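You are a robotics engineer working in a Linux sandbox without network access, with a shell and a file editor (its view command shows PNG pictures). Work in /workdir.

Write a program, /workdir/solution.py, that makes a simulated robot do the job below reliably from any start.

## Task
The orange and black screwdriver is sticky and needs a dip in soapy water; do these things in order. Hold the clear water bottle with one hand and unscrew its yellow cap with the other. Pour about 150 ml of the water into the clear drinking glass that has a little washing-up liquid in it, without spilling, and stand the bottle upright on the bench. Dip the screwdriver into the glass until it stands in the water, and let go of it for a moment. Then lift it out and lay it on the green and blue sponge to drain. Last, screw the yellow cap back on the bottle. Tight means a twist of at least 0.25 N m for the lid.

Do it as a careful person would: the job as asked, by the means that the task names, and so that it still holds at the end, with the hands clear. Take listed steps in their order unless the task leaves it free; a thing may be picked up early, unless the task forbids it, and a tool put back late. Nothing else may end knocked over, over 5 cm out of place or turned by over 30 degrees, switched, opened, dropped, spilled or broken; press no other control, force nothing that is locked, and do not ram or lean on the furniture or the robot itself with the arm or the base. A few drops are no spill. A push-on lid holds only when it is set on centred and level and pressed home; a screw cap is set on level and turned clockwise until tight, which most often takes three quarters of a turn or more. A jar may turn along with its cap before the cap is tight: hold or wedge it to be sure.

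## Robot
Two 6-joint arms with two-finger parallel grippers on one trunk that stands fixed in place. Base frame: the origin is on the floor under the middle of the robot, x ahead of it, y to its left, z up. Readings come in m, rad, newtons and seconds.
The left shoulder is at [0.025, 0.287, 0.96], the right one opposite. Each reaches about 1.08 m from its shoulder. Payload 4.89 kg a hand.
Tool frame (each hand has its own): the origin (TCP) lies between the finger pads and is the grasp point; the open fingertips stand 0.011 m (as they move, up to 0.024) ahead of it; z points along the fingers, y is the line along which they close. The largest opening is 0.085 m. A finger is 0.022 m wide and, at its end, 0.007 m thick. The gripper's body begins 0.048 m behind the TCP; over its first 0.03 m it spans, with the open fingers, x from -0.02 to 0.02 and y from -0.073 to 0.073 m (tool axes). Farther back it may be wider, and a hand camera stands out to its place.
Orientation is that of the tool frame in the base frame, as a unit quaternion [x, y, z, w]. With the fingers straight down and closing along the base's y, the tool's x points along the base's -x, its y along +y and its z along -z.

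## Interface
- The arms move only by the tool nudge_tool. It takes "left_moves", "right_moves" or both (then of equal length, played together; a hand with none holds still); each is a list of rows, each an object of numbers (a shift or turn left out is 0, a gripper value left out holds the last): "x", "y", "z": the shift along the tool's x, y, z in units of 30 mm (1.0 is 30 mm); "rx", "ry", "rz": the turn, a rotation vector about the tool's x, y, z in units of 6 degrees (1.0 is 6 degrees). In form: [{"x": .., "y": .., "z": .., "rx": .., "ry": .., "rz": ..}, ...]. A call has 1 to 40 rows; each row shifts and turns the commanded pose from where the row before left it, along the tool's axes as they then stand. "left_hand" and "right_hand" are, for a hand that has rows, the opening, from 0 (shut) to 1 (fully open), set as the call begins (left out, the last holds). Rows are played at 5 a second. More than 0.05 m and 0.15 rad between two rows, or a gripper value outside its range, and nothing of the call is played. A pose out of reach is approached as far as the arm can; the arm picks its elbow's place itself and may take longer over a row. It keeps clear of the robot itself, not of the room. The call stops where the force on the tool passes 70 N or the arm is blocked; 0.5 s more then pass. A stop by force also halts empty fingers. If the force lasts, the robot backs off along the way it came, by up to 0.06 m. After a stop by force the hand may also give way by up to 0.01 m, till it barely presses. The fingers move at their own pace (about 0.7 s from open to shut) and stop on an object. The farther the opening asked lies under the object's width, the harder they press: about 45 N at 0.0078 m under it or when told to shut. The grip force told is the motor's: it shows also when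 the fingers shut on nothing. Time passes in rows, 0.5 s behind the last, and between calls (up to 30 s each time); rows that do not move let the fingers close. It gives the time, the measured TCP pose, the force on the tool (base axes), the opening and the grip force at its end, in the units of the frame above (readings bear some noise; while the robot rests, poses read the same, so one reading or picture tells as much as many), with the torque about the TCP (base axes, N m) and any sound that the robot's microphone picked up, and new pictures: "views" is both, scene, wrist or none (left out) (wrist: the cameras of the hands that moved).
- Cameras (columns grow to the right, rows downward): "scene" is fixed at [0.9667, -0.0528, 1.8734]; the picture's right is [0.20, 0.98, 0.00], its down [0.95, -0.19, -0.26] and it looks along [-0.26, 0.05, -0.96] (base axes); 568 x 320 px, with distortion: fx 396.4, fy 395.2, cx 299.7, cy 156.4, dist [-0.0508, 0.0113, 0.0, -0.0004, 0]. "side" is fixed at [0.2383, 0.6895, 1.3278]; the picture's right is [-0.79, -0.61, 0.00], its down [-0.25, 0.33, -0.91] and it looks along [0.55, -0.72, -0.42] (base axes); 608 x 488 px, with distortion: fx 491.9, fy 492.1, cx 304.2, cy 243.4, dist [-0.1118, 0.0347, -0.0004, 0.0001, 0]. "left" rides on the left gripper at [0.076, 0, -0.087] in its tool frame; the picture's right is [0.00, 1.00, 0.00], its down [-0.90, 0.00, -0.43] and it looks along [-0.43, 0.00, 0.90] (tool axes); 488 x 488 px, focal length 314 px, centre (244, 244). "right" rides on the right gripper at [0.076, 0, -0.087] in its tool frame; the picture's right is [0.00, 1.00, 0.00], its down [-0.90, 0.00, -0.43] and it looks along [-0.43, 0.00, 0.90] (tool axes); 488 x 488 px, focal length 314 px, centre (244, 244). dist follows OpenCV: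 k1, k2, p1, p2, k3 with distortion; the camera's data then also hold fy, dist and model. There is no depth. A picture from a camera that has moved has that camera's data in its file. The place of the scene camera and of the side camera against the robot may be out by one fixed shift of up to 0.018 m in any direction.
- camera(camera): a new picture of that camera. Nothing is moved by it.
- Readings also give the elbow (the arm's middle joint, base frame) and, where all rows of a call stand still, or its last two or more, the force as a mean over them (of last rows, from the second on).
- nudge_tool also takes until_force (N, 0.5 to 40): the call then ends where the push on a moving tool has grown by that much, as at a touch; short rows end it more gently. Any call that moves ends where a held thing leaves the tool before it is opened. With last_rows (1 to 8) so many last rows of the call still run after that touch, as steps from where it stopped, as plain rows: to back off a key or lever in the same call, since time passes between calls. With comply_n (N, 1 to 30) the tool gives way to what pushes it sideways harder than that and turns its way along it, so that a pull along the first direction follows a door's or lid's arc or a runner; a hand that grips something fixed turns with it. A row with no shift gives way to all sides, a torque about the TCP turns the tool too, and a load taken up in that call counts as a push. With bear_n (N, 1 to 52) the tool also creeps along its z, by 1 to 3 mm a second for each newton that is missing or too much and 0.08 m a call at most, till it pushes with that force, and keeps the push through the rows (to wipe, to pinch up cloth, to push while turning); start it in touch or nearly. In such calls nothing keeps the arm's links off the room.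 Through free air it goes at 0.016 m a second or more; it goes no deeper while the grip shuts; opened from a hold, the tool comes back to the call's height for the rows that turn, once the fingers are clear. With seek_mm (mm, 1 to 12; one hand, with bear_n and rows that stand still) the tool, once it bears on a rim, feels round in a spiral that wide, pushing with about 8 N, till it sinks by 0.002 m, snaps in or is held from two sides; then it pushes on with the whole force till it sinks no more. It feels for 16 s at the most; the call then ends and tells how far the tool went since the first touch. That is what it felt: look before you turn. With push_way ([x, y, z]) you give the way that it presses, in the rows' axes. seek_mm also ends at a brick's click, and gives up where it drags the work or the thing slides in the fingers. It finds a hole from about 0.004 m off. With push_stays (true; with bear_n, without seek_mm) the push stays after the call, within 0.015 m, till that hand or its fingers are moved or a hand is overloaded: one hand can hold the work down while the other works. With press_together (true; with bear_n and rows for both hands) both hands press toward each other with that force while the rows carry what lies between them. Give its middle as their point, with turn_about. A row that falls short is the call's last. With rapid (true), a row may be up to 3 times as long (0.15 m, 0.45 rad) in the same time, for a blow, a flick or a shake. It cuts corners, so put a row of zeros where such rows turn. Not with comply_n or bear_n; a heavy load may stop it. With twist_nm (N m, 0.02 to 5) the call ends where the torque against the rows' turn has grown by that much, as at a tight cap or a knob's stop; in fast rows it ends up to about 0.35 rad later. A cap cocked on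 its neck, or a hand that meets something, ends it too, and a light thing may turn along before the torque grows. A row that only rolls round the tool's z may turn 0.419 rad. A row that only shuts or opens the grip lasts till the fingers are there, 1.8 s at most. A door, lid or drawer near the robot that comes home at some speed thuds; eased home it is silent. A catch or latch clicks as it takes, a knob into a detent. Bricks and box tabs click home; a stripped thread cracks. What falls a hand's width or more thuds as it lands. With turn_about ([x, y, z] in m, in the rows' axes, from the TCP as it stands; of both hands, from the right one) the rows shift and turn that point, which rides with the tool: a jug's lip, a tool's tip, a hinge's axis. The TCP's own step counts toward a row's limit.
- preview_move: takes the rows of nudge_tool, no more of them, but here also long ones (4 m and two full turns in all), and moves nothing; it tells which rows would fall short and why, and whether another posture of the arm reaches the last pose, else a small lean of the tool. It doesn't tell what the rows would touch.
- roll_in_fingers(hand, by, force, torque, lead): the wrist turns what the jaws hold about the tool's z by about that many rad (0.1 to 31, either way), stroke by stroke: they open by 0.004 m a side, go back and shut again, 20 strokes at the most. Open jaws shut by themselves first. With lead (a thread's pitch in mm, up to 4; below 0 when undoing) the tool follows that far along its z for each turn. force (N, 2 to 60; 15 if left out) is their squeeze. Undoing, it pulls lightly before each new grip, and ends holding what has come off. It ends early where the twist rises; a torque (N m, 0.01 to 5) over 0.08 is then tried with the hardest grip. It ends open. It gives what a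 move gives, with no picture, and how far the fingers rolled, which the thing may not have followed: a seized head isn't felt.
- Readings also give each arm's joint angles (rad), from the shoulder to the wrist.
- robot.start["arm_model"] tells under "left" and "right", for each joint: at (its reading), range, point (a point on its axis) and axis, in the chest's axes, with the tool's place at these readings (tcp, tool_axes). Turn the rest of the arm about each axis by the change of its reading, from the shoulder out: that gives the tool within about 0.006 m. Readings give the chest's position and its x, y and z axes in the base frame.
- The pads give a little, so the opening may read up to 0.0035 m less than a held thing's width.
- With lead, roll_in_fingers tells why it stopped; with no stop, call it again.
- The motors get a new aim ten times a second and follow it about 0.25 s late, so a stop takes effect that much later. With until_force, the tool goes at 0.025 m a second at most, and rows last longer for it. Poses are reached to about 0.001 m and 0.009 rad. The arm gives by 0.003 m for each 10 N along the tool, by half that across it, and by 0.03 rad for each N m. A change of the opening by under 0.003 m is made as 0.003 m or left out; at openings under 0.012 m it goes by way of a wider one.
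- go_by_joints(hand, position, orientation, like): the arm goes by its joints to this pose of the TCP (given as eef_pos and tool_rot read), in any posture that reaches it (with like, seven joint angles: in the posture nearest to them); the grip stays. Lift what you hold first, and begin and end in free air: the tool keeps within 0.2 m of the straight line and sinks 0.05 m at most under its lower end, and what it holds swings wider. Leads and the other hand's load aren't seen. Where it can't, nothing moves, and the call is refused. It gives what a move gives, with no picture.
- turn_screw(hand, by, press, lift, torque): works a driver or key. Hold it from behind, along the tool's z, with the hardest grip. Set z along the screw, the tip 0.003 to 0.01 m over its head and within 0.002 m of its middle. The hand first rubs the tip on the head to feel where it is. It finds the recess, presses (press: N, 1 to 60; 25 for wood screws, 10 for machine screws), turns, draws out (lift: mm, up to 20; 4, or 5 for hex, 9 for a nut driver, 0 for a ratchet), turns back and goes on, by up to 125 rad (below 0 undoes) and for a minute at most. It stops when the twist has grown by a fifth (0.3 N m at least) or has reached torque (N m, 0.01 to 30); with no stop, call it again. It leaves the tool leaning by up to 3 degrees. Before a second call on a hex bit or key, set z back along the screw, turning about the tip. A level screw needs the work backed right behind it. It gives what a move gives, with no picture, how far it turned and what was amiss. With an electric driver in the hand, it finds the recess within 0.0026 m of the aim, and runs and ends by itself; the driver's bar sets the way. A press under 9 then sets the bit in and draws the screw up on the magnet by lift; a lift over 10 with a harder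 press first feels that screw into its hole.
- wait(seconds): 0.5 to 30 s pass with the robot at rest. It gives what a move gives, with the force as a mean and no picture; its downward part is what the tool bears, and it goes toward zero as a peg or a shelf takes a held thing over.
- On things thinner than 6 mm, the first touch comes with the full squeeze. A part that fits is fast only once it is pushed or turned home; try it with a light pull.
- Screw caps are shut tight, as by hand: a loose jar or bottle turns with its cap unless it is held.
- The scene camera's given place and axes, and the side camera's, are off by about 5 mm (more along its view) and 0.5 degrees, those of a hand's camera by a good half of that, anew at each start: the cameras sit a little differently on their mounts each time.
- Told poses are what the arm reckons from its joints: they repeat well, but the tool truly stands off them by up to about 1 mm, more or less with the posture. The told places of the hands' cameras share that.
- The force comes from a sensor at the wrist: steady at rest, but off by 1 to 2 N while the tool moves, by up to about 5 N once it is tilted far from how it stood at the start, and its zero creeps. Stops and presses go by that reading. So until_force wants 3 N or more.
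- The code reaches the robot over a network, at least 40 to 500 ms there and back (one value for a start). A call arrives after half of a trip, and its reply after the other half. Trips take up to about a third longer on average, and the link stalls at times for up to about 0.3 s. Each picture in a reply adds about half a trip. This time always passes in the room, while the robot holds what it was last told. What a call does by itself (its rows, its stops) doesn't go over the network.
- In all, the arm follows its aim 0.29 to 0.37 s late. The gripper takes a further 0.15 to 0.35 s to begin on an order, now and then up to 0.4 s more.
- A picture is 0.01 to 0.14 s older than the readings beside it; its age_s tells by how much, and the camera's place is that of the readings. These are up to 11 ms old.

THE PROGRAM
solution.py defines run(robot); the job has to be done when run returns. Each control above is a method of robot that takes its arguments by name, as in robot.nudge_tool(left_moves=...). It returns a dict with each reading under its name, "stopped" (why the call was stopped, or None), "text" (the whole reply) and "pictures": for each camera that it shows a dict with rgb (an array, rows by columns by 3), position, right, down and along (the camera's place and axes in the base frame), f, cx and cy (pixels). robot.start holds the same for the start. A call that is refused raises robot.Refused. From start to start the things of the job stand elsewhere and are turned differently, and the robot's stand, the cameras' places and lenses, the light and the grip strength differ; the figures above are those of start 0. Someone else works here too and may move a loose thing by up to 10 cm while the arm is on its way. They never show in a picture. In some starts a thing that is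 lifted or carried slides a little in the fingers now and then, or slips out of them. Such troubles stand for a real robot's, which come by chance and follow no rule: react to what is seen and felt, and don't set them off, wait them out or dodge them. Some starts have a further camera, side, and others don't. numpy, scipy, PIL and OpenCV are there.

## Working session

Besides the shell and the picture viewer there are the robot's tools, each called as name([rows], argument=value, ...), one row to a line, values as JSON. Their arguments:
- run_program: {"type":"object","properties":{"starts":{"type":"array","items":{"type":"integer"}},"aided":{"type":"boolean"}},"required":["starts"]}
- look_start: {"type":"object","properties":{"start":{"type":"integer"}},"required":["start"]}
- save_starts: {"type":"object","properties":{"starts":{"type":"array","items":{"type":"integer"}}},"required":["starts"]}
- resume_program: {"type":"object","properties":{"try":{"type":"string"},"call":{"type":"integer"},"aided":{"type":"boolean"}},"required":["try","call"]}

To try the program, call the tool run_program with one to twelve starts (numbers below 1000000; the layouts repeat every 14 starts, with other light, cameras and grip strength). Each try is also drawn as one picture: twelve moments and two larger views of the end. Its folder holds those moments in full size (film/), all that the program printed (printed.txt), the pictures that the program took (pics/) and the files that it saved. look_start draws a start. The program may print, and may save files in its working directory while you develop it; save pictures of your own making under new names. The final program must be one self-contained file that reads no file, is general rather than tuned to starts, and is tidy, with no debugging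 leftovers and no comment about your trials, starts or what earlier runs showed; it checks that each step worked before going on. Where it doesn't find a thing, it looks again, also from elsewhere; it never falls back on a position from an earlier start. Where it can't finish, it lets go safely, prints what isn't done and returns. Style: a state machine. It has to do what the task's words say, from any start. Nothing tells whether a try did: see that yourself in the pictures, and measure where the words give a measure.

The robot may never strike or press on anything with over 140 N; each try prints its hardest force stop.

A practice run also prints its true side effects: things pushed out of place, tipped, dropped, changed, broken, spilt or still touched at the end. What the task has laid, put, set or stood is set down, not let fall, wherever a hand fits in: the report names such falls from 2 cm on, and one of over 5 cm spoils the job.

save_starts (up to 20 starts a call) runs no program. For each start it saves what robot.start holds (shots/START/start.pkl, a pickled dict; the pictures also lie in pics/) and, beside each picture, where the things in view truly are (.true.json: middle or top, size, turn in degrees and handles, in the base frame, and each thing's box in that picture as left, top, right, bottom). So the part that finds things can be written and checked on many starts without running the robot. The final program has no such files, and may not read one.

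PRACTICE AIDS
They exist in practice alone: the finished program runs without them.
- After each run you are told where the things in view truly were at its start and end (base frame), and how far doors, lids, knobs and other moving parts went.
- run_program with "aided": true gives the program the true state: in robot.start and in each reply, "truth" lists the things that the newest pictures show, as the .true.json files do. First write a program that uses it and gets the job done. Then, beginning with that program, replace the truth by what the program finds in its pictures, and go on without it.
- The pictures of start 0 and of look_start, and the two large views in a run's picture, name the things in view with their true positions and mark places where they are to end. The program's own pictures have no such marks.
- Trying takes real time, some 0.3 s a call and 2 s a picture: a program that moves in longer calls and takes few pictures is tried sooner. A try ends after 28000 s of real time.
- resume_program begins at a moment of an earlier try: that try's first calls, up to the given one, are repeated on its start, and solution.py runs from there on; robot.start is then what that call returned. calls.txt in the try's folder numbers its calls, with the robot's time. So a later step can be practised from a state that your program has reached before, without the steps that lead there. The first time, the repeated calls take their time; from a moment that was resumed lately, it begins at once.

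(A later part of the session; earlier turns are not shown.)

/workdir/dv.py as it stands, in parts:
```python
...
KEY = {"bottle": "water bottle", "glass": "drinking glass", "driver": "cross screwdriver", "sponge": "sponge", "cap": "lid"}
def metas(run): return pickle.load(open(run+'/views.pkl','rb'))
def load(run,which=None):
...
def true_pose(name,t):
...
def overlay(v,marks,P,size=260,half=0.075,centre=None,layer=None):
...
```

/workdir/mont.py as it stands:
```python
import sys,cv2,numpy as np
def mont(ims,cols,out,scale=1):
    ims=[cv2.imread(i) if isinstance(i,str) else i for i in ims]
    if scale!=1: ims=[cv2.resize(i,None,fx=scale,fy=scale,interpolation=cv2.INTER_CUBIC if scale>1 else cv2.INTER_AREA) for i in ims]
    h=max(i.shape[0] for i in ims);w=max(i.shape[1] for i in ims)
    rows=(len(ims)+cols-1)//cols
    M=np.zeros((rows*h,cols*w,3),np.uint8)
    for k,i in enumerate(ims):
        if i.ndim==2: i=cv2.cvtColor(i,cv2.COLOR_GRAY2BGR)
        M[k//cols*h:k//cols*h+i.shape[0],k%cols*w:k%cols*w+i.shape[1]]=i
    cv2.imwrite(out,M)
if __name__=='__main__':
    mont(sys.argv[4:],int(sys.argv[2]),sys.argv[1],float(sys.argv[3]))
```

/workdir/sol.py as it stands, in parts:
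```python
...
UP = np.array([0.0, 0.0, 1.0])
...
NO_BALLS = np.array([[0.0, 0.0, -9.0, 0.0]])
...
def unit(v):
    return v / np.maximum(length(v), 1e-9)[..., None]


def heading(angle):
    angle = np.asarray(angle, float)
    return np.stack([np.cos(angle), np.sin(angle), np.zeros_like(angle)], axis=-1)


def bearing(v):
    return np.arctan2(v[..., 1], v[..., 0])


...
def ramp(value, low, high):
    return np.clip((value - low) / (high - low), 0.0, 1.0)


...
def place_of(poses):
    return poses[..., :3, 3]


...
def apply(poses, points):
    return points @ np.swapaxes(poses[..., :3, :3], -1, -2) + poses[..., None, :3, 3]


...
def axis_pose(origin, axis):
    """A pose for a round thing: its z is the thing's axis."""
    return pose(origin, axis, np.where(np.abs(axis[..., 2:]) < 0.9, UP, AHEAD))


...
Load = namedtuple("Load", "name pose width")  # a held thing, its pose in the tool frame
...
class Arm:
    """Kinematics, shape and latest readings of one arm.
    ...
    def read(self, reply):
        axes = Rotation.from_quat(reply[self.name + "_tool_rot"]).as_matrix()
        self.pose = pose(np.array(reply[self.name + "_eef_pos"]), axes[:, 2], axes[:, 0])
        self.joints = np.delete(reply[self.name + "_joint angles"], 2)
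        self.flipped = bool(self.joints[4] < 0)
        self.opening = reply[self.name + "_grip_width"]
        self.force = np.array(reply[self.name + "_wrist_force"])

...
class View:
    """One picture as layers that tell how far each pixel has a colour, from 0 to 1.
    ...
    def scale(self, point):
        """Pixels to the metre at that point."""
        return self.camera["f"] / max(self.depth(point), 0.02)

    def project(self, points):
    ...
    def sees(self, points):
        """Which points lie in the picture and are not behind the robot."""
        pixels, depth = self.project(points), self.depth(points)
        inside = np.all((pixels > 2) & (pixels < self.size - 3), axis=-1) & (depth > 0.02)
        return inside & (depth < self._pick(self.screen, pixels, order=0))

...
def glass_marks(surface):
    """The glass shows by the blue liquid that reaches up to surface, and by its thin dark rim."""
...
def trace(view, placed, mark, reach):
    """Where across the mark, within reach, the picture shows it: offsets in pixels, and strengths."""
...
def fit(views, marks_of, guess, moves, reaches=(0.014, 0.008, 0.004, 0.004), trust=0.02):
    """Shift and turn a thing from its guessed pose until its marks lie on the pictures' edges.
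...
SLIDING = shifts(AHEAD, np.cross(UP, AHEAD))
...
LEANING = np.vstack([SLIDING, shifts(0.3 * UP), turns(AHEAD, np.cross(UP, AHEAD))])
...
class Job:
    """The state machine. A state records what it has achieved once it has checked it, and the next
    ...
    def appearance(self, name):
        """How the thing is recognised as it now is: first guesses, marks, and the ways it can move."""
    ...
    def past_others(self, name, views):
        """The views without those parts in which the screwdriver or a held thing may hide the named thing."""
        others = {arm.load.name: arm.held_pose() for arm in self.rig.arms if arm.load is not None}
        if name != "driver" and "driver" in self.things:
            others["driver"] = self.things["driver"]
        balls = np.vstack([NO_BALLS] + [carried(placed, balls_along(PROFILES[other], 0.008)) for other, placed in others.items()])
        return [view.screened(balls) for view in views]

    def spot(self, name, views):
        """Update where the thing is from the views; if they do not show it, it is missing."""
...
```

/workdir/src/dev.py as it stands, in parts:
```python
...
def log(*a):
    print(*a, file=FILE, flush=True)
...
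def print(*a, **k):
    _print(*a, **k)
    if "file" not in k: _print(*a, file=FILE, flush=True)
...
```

View /workdir/v/a.png

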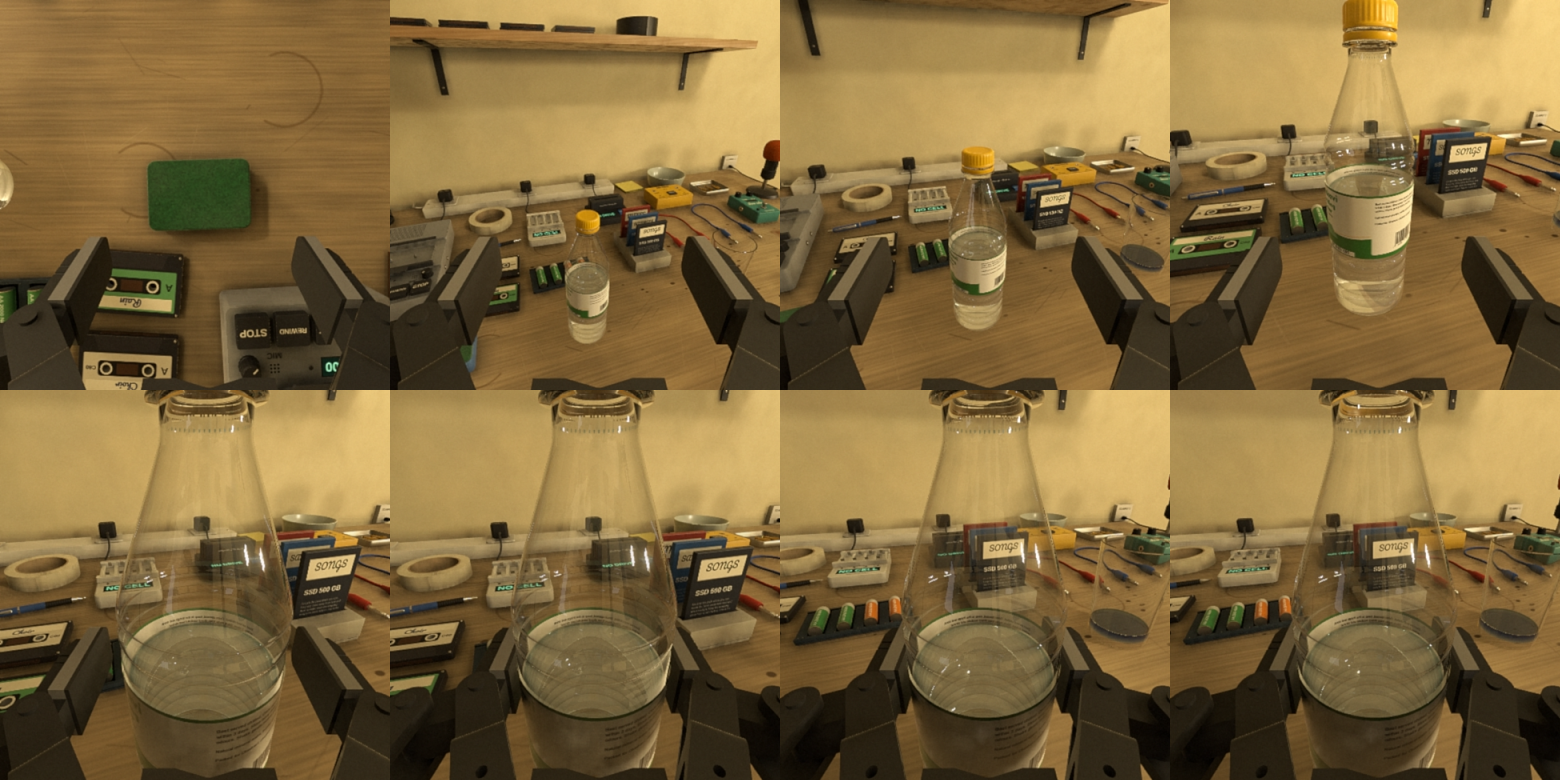

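```bash
cd /workdir && cat > t_d.py <<'E'
from dv import *
# unwrap the bottle's near side (height x angle) with true poses
ims=[]
for r in sorted(glob.glob('runs/012_*')):
    L=metas(r); idx=[i for i,m in enumerate(L) if m['camera']=='left' and m['state']=='HOLD_BOTTLE']
    for v,m in load(r,[idx[0],idx[-2]]):
        t=m['truth'].get('water bottle')
        if not t: continue
        P=true_pose('bottle',t); f=bearing(v.place-place_of(P))
        hs=np.arange(0.16,0.0,-0.0004); an=f+np.linspace(-1.6,1.6,110)
        pts=place_of(P)+0.032*heading(an)[None]+hs[:,None,None]*UP
        uv=v.project(pts).astype(np.float32)
        im=cv2.remap(v.camera['rgb'][...,::-1].copy(),uv[...,0],uv[...,1],cv2.INTER_LINEAR); im=cv2.convertScaleAbs(im,alpha=1.3)
        for h in np.arange(0.02,0.16,0.02): cv2.line(im,(0,int((0.16-h)/0.0004)),(6,int((0.16-h)/0.0004)),(0,0,255))
        ims.append(im)
mont(ims,8,'v/a.png',1.6)
E
python3 t_d.py
```

```text
(no output)
```

View /workdir/v/a.png

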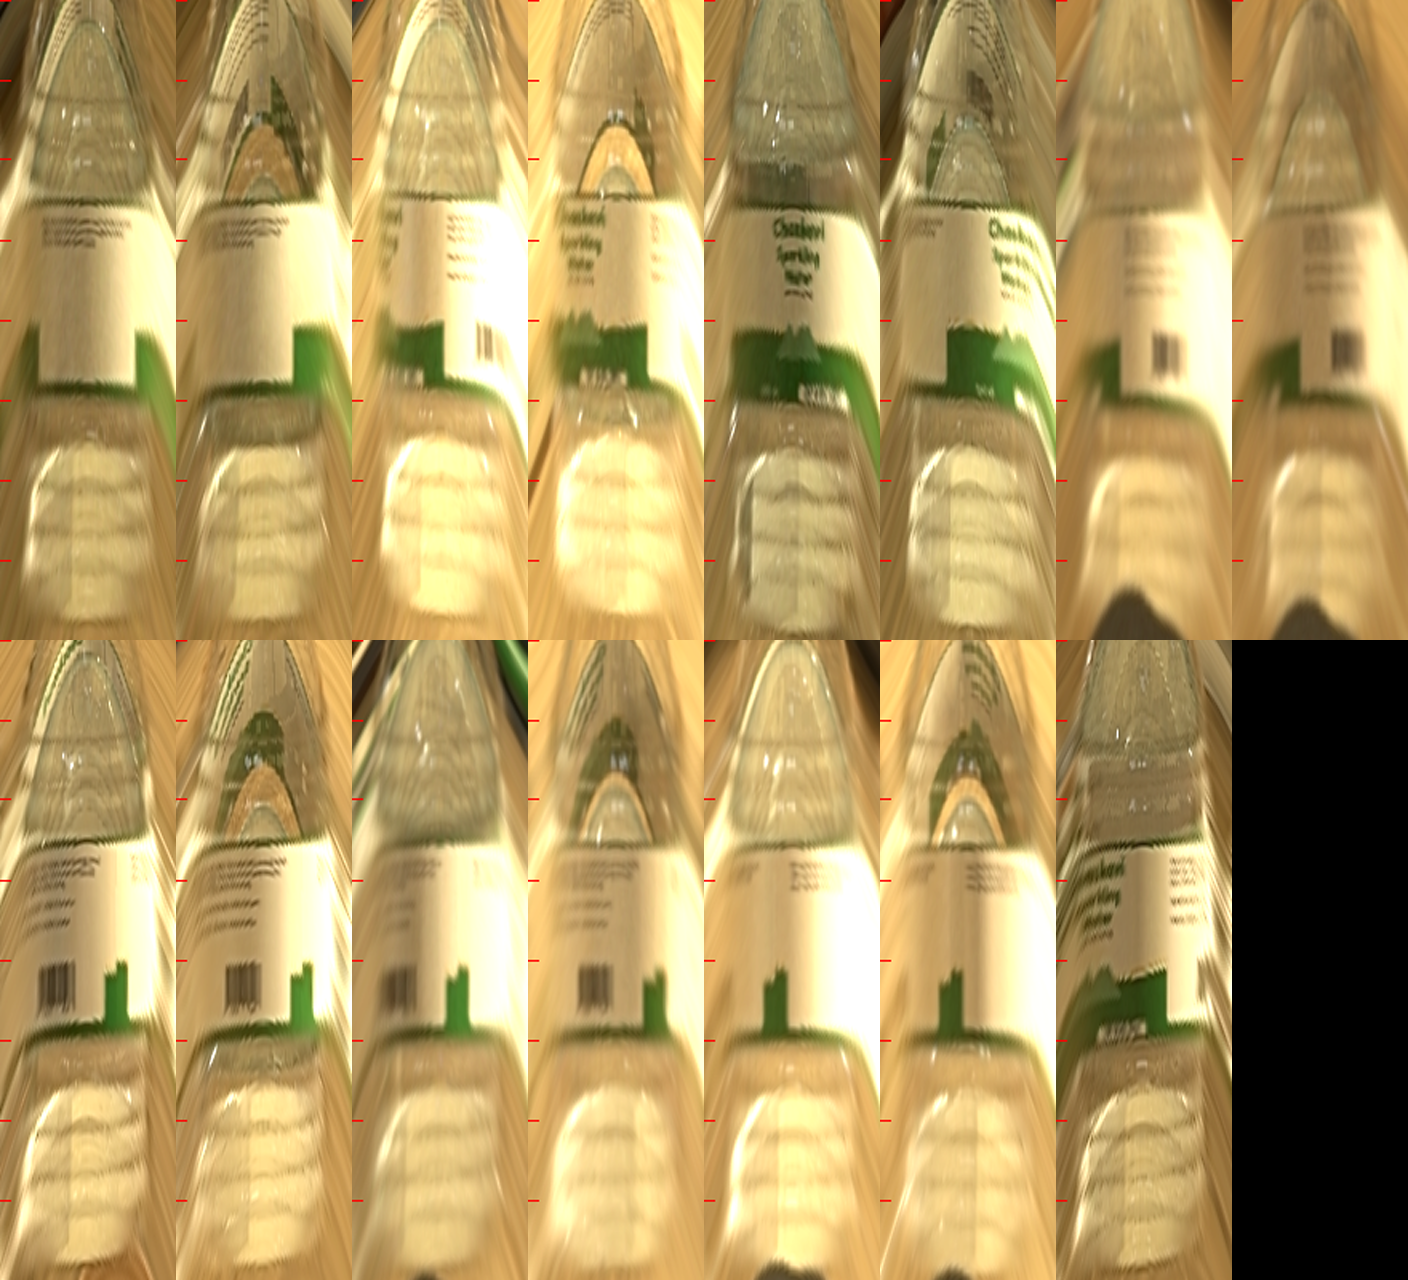

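```bash
cd /workdir && cat > t_d.py <<'E'
from dv import *
ims=[]
def before_setback(r,word):
    T=open(r+'/log.txt').read().split('\n'); out=[]
    for i,l in enumerate(T):
        if 'setback' in l and word in l: out.append(int([x for x in T[:i] if x.strip().startswith('view')][-1].split()[1]))
    return out
for r,name in (('runs/012_start100','glass'),('runs/012_start101','driver'),('runs/012_start105','driver'),('runs/012_start107','sponge')):
    i=before_setback(r,name+' is not')[0]
    (v,m),=load(r,[i]); P=m['things'][name]
    marks={'glass':glass_marks(m['surface']),'driver':driver_marks,'sponge':sponge_marks}[name]
    s=fit([v],marks,P,LEANING if name=='driver' else SLIDING); print(r,i,name,s.quality)
    ims+= [v.camera['rgb'][...,::-1],overlay(v,marks,s.pose,488,0.12),overlay(v,None,P,488,0.12,None,{'glass':'soap','driver':'black','sponge':'green'}[name])]
mont(ims,3,'v/a.png',0.95)
E
python3 t_d.py
```

```text
runs/012_start100 13 glass 0.678283859800789
runs/012_start101 38 driver 0.6200997674310963
runs/012_start105 37 driver 0.6085053735195761
runs/012_start107 37 sponge 0.6575420828408848
```

View /workdir/v/a.png

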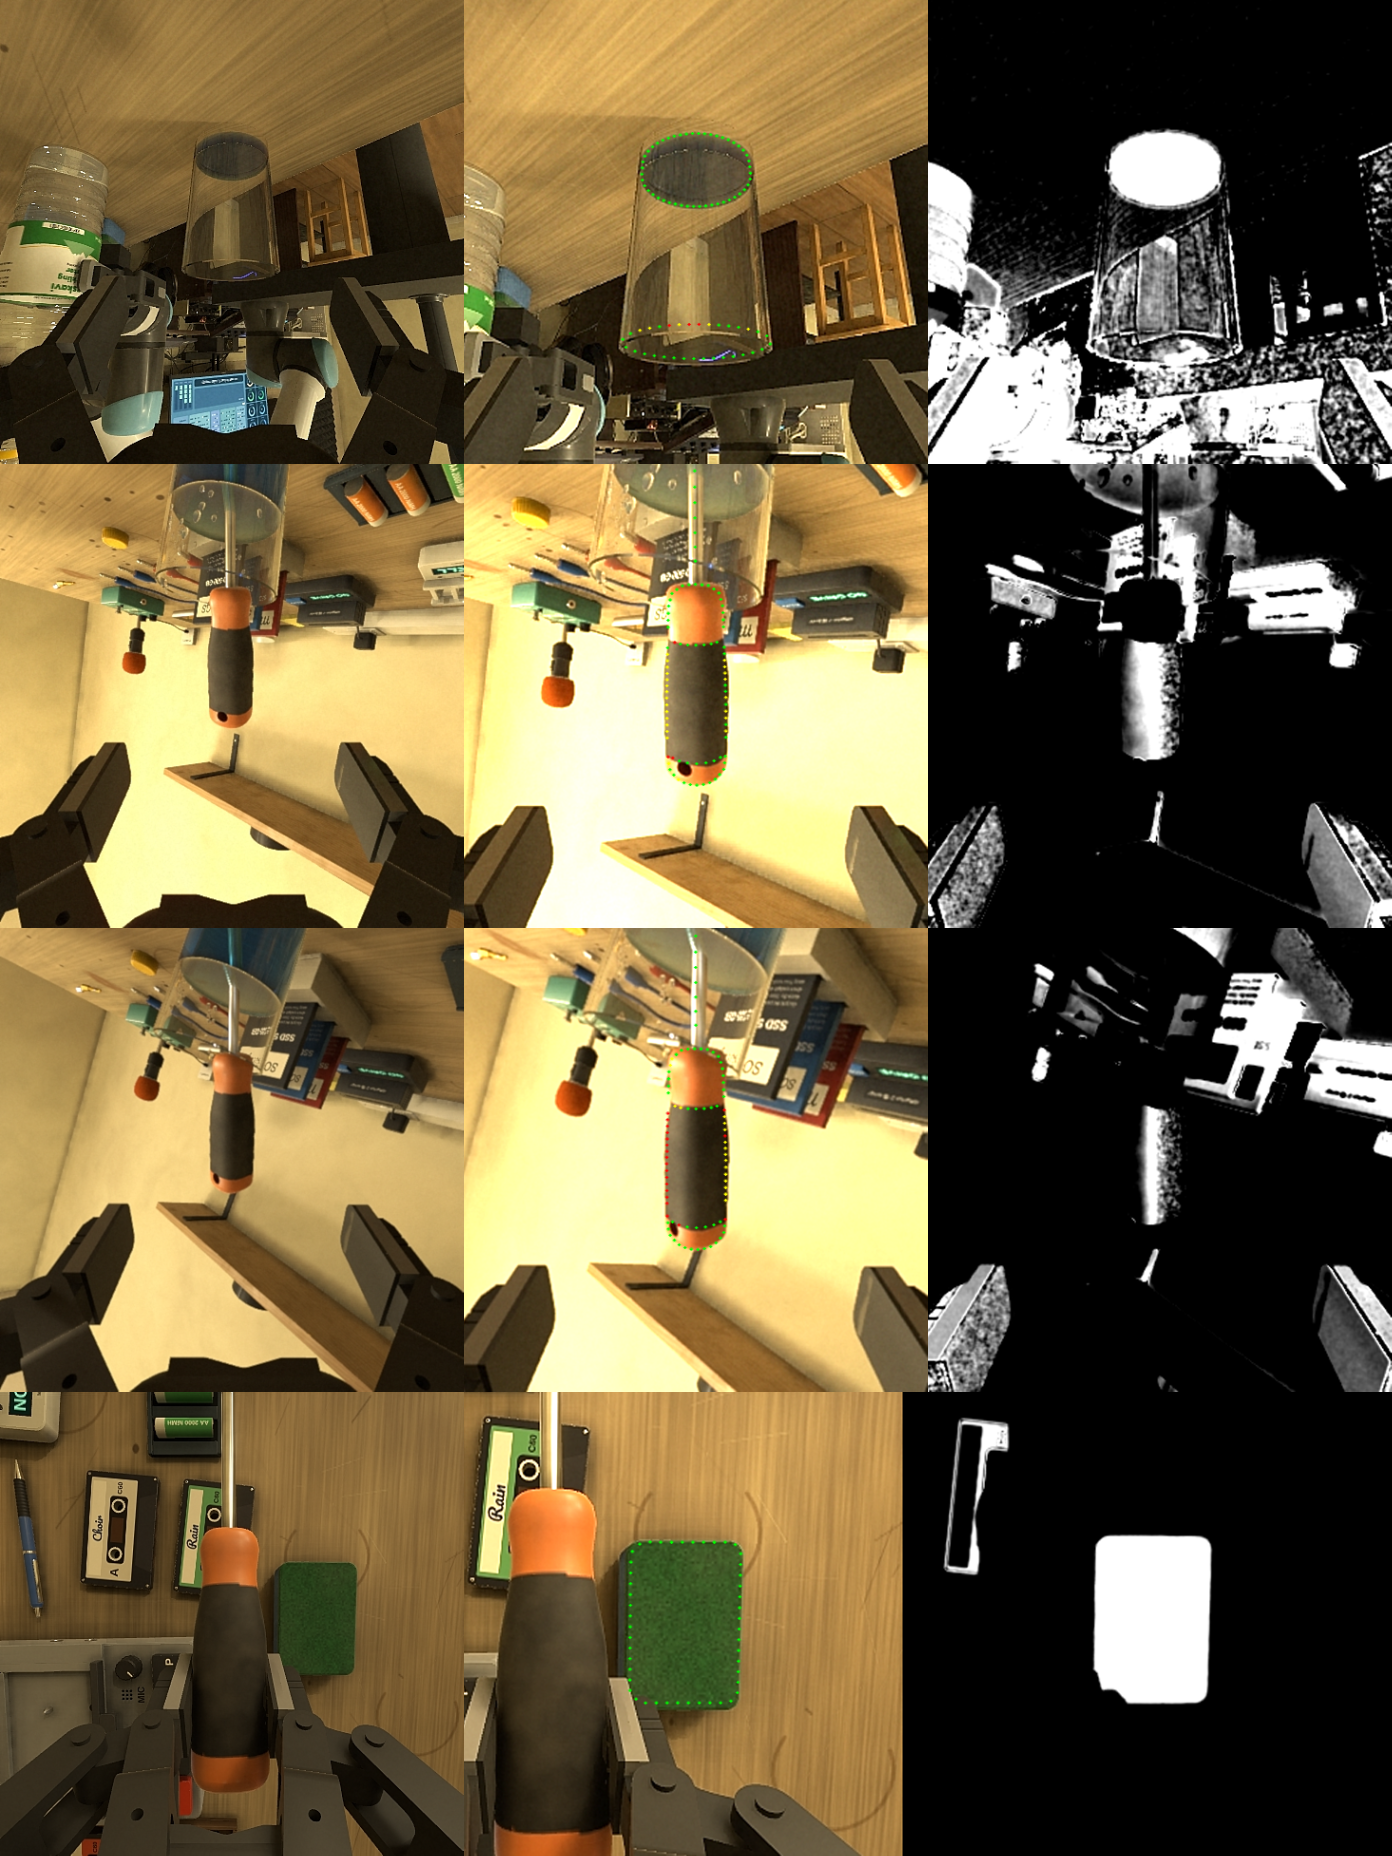

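```bash
cd /workdir && cat > corpus.py <<'E'
"""cases(runs): every spot() call of aided runs, as (run, name, [(View,meta)])"""
from dv import *
import re
def calls(r):
    out=[]; pend=[]; fresh=True
    for l in open(r+'/log.txt').read().split('\n'):
        w=l.split()
        if not w: continue
        if w[0]=='view':
            if fresh: pend=[]
            pend.append(int(w[1])); fresh=False
        elif w[0]=='spot': out.append((w[1],list(pend))); fresh=True
        elif 'is not to be seen' in l: out.append((w[2],list(pend))); fresh=True
        elif w[0]!='locate': fresh=True
    return out
def stub(m):
    j=Job.__new__(Job); j.things=dict(m['things']); j.surface=m['surface']; j.capped=m['capped']; j.driver_rest=m['rest']; j.missing={}
    class Rg: pass
    j.rig=Rg(); j.rig.arms=[]
    for (P,o,l),n in zip(m['arms'],('left','right')):
        a=Arm.__new__(Arm); a.name=n; a.pose=P; a.opening=o; a.load=l and Load(*l); j.rig.arms.append(a)
    j.holder,j.capper=j.rig.arms
    return j
MID = {"bottle": 0.1065, "glass": 0.055, "driver": 0.102, "sponge": 0.016, "cap": 0.0065}
def true_of(name,ms):
    for m in ms[::-1]:
        if KEY[name] in m['truth']: return m['truth'][KEY[name]]
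def tpose(name,t):
    if name=='driver':
        c=np.array(t['centre']); a=unit(c-np.array(t['handles'][0])); return axis_pose(c-0.102*a,a)
    return true_pose(name,t)
def err(name,P,t): return (place_of(P)+MID[name]*P[:3,2]-t['centre'])*1000
def cases(runs,names=None):
    for r in runs:
        C=[c for c in calls(r) if names is None or c[0] in names]; need=sorted({i for c in C for i in c[1]})
        V={m['i']:(v,m) for v,m in load(r,need)}
        for name,idx in C:
            vs=[V[i] for i in idx if V[i][1]['camera']!='scene']
            t=true_of(name,[m for v,m in vs])
            if t and name in vs[-1][1]['things']: yield r,name,vs,t
E
cat > t_bias.py <<'E'
from corpus import *
R={}
for r,name,vs,t in cases(sorted(glob.glob('runs/012_*')),('sponge','glass','cap','bottle')):
    v,m=vs[-1]; j=stub(m); _,marks,moves=j.appearance(name)
    P=fit([v],marks,tpose(name,t),moves).pose; v,=j.past_others(name,[v])
    row=[]
    for mk in marks(v,P):
        o,s=trace(v,P,mk,0.005); ok=v.sees(apply(P,mk.points))&(s>0.3); o=o/v.scale(apply(P,mk.points).mean(0))*1000
        if name=='sponge': row+=[np.median(o[ok&(np.abs(mk.points[:,0])>0.043)]),np.median(o[ok&(np.abs(mk.points[:,1])>0.029)])]
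        else: row.append(np.median(o[ok]) if ok.any() else np.nan)
    print(r[-3:],name,m['state'],m['capped'],'bias',np.round(row,1),'err',err(name,P,t).round(1),t.get('size') if name in('sponge','glass') else '')
E
python3 t_bias.py 2>/dev/null| sort -k2,4 | awk '{k=$2 $3 $4; if (c[k]++<7) print}'
```

```text
100 bottle CLEAR_HANDS True bias [0.2] err [-2.1  0.2  0.5] 
101 bottle CLEAR_HANDS True bias [-0.3] err [ 0.2 -1.7  0.5] 
102 bottle CLEAR_HANDS True bias [0.2] err [-1.9  0.8  0.5] 
103 bottle CLEAR_HANDS True bias [-0.5] err [-0.7  2.3  0.5] 
104 bottle CLEAR_HANDS True bias [-0.4] err [-0.7  1.1  0.5] 
105 bottle CLEAR_HANDS True bias [-0.3] err [-1.5  0.8  0.5] 
106 bottle CLEAR_HANDS True bias [-0.3] err [-0.6  0.9  0.5] 
100 bottle HOLD_BOTTLE False bias [ 0.   0.3 -0.5] err [ 1.4  1.2 -0.5] 
100 bottle HOLD_BOTTLE False bias [-0.   0.   1.8] err [-1.8 -0.9 -0.5] 
100 bottle HOLD_BOTTLE False bias [-0.  0.  1.] err [-1.4  0.7  0.5] 
100 bottle HOLD_BOTTLE False bias [-0.1  0.1  0.8] err [-1.1  0.7  0.5] 
101 bottle HOLD_BOTTLE False bias [ 0.   0.1 -0.3] err [ 0.4 -1.6 -0.5] 
101 bottle HOLD_BOTTLE False bias [-0.1  0.4  0.1] err [-0.3  0.7 -0.5] 
101 bottle HOLD_BOTTLE False bias [-0.2 -0.2 -0.1] err [-0.3 -0.5  0.5] 
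100 bottle HOLD_BOTTLE True bias [-0.4] err [-1.7 -1.2 -0.5] 
100 bottle HOLD_BOTTLE True bias [0.1] err [1.9 0.3 0.5] 
100 bottle HOLD_BOTTLE True bias [0.3] err [-1.3  0.   0.5] 
100 bottle HOLD_BOTTLE True bias [0.] err [-1.7 -0.3  0.5] 
101 bottle HOLD_BOTTLE True bias [-0.1] err [ 0.5 -1.2  0.5] 
101 bottle HOLD_BOTTLE True bias [-0.2] err [-0.8  0.2 -0.5] 
101 bottle HOLD_BOTTLE True bias [-0.3] err [ 0.1 -0.5  0.5] 
100 bottle TAKE_DRIVER False bias [0.  0.  1.2] err [-0.8  0.6  0.5] 
101 bottle TAKE_DRIVER False bias [-0.1 -0.2  0.8] err [-0.4 -0.6  0.5] 
102 bottle TAKE_DRIVER False bias [ 0.1  0.4 -0.5] err [-3.1 -1.2  0.5] 
103 bottle TAKE_DRIVER False bias [-0.2 -0.1 -1.2] err [-1.6  2.5  0.5] 
104 bottle TAKE_DRIVER False bias [ 0.  -0.   1.5] err [-1.7  0.6  0.5] 
105 bottle TAKE_DRIVER False bias [-0.1 -0.1  0.4] err [-1.8  0.3  0.5] 
106 bottle TAKE_DRIVER False bias [-0.1 -0.1 -0.4] err [-1.3  1.   0.5] 
100 cap POUR False bias [0.2] err [-0.9  1.5  0.5] 
101 cap POUR False bias [0.1] err [-0.5  0.1  0.5] 
102 cap POUR False bias [0.2] err [-1.7 -0.6  0.5] 
103 cap POUR False bias [0.2] err [-0.7  0.6  0.5] 
104 cap POUR False bias [0.1] err [-0.4 -0.1  0.5] 
105 cap POUR False bias [0.2] err [-1.7 -0.   0.5] 
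106 cap POUR False bias [0.3] err [-1.   1.4  0.5] 
100 cap TAKE_CAP False bias [0.2] err [0.6 1.2 0.5] 
100 cap TAKE_CAP False bias [0.2] err [0.8 1.  0.5] 
101 cap TAKE_CAP False bias [0.2] err [ 1.4 -0.6  0.5] 
101 cap TAKE_CAP False bias [0.3] err [ 1.1 -0.3  0.5] 
102 cap TAKE_CAP False bias [0.2] err [-0.7 -1.2  0.5] 
102 cap TAKE_CAP False bias [0.3] err [-0.6 -1.3  0.5] 
103 cap TAKE_CAP False bias [0.2] err [1.1 0.1 0.5] 
100 glass DIP False bias [0.3 0.3] err [-0.7  0.4  0. ] [0.072, 0.07, 0.11]
101 glass DIP False bias [ 0.2 -2.4] err [0.5 2.  0. ] [0.072, 0.07, 0.11]
102 glass DIP False bias [ 0.4 -0.1] err [-1.8  2.4  0. ] [0.072, 0.07, 0.11]
103 glass DIP False bias [-0.  0.] err [-4.8  4.5  0. ] [0.072, 0.07, 0.11]
104 glass DIP False bias [ 1.4 -1.3] err [-0.1  1.7  0. ] [0.072, 0.07, 0.11]
105 glass DIP False bias [-0.1 -1.1] err [-0.9  0.4  0. ] [0.072, 0.07, 0.11]
106 glass DIP False bias [-0.1 -2.2] err [-6.8 -1.   0. ] [0.072, 0.07, 0.11]
100 glass POUR False bias [0.7 1.7] err [-0.1 -0.7  0. ] [0.072, 0.07, 0.11]
100 glass POUR False bias [0.8 1.3] err [ 0.1 -0.8  0. ] [0.072, 0.07, 0.11]
101 glass POUR False bias [ 0.1 -0.2] err [-0.6 -1.1  0. ] [0.072, 0.07, 0.11]
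102 glass POUR False bias [ 0.3 -0.8] err [ 0.5 -0.2  0. ] [0.072, 0.07, 0.11]
103 glass POUR False bias [ 0.2 -0.9] err [-0.2 -0.8  0. ] [0.072, 0.07, 0.11]
104 glass POUR False bias [ 0.3 -0.7] err [ 1.5 -0.8  0. ] [0.072, 0.07, 0.11]
105 glass POUR False bias [-0.2 -1.3] err [-0.2 -0.9  0. ] [0.072, 0.07, 0.11]
100 sponge DRAIN False bias [1.2 1.5] err [-2.1  1.1  0. ] None
101 sponge DRAIN False bias [1.2 1.1] err [-0.9  0.8  0. ] None
102 sponge DRAIN False bias [1.3 1.4] err [-0.   0.4  0. ] None
103 sponge DRAIN False bias [0.4 0.9] err [-0.1 -1.6  0. ] None
104 sponge DRAIN False bias [1.4 1.3] err [0.  0.4 0. ] None
105 sponge DRAIN False bias [1.1 1.3] err [-1.   0.7  0. ] None
106 sponge DRAIN False bias [0.  1.2] err [1.3 1.  0. ] None
```

```bash
cd /workdir && cat > t_d.py <<'E'
from corpus import *
rows=[]
sel=[('runs/012_start100',[0,6,59]),('runs/012_start103',[26]),('runs/012_start107',[26]),('runs/012_start102',[45,50]),('runs/012_start105',[6]),('runs/012_start104',[1,4])]
ims=[]
for r,idx in sel:
    for v,m in load(r,idx):
        t=m['truth'].get('water bottle')
        if not t: continue
        P=true_pose('bottle',t); c=place_of(P)+0.12*UP
        red,cool,light=v.layers['red'],v.layers['cool'],v.layers['shade']/2
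        v.layers['a']=0.5+red; v.layers['b']=0.5+cool; v.layers['c']=ramp(cool-red,0.08,0.3)
        ims.append(np.vstack([overlay(v,None,P,190,0.11,c,l) for l in (None,'a','b','c')]))
mont(ims,10,'v/a.png',1)
E
python3 t_d.py
```

```text
(no output)
```

View /workdir/v/a.png

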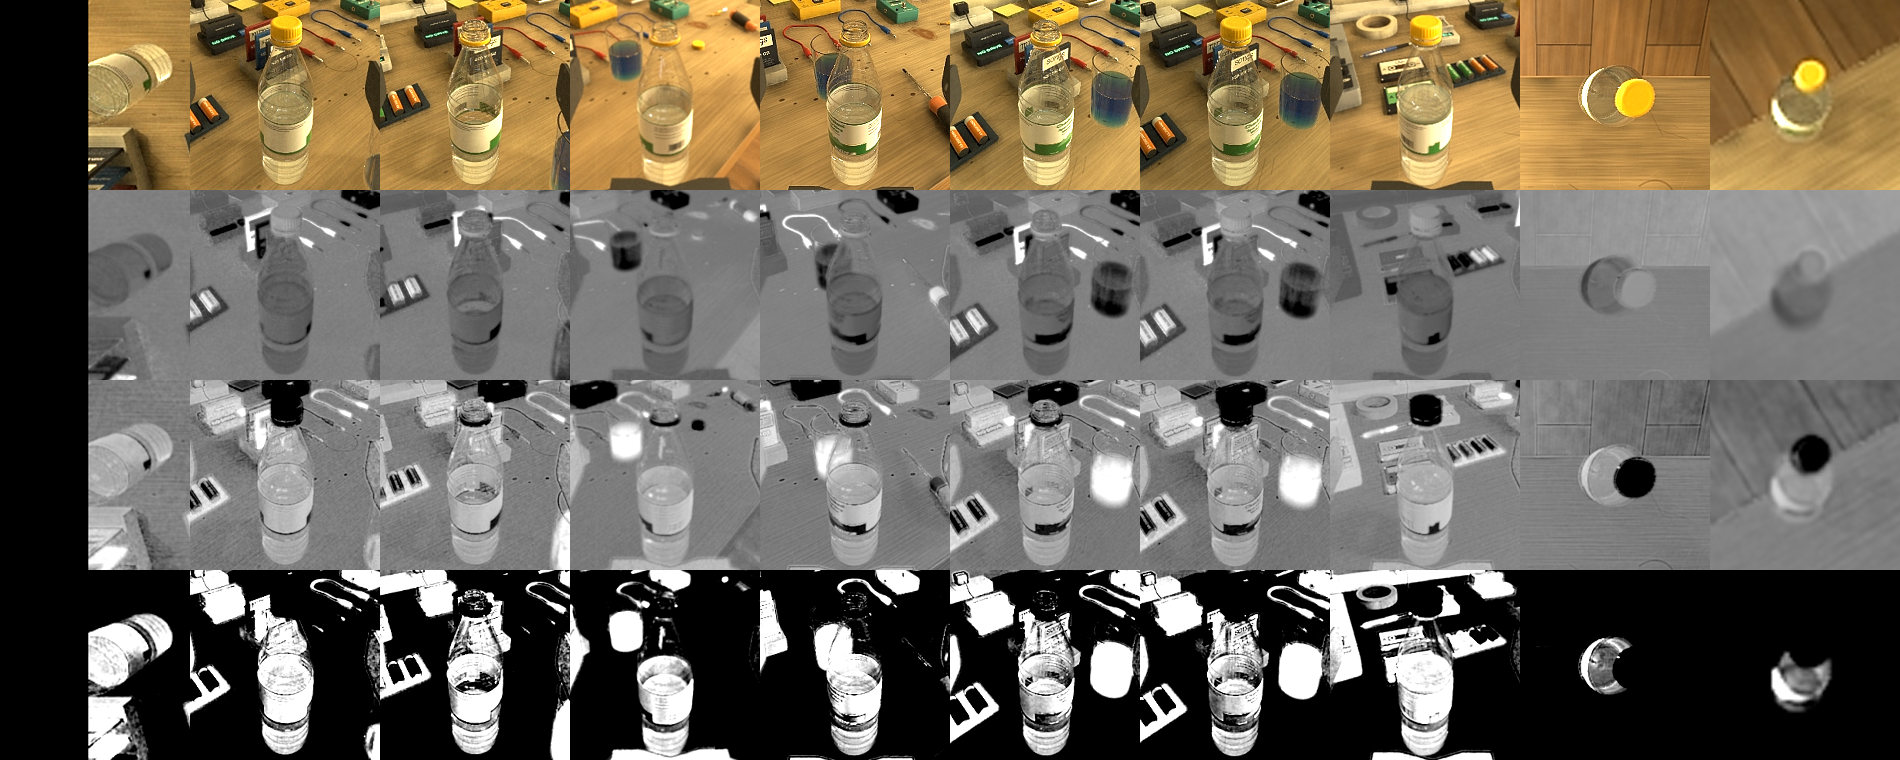

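```bash
cd /workdir && cat runs/003_start9/pics/031_left.json; echo; cat > t_d.py <<'E'
from corpus import *
import json
ims=[]
for f in ['runs/003_start9/pics/031_left','runs/004_start9/pics/068_left','runs/005_start9/pics/101_left','runs/005_start9/pics/199_left','runs/006_start9/pics/119_left']:
    d=json.load(open(f+'.json')); rgb=cv2.imread(f+'.png')[...,::-1].copy()
    tint=metas('runs/011_start9')[0]['tint']
    v=View(dict(f=314,cx=244,cy=244,rgb=rgb),np.eye(4),tint,NO_BALLS)
    g=lambda a:cv2.cvtColor((a.clip(0,1)*255).astype(np.uint8),cv2.COLOR_GRAY2BGR)
    ims.append(np.vstack([cv2.convertScaleAbs(rgb[...,::-1],alpha=1.4),g(ramp(-v.layers['red'],0.0,0.6)),g(0.7+v.layers['shade']/4)]))
mont(ims,5,'v/a.png',0.76)
E
python3 t_d.py
```

```text
{"position": [0.696, 0.1015, 0.9332], "right": [-0.2796, -0.9601, 0.0016], "down": [-0.4164, 0.1198, -0.9013], "along": [0.8651, -0.2527, -0.4334], "f": 313.5, "cx": 244.0, "cy": 244.0, "age_s": 0.023}
```

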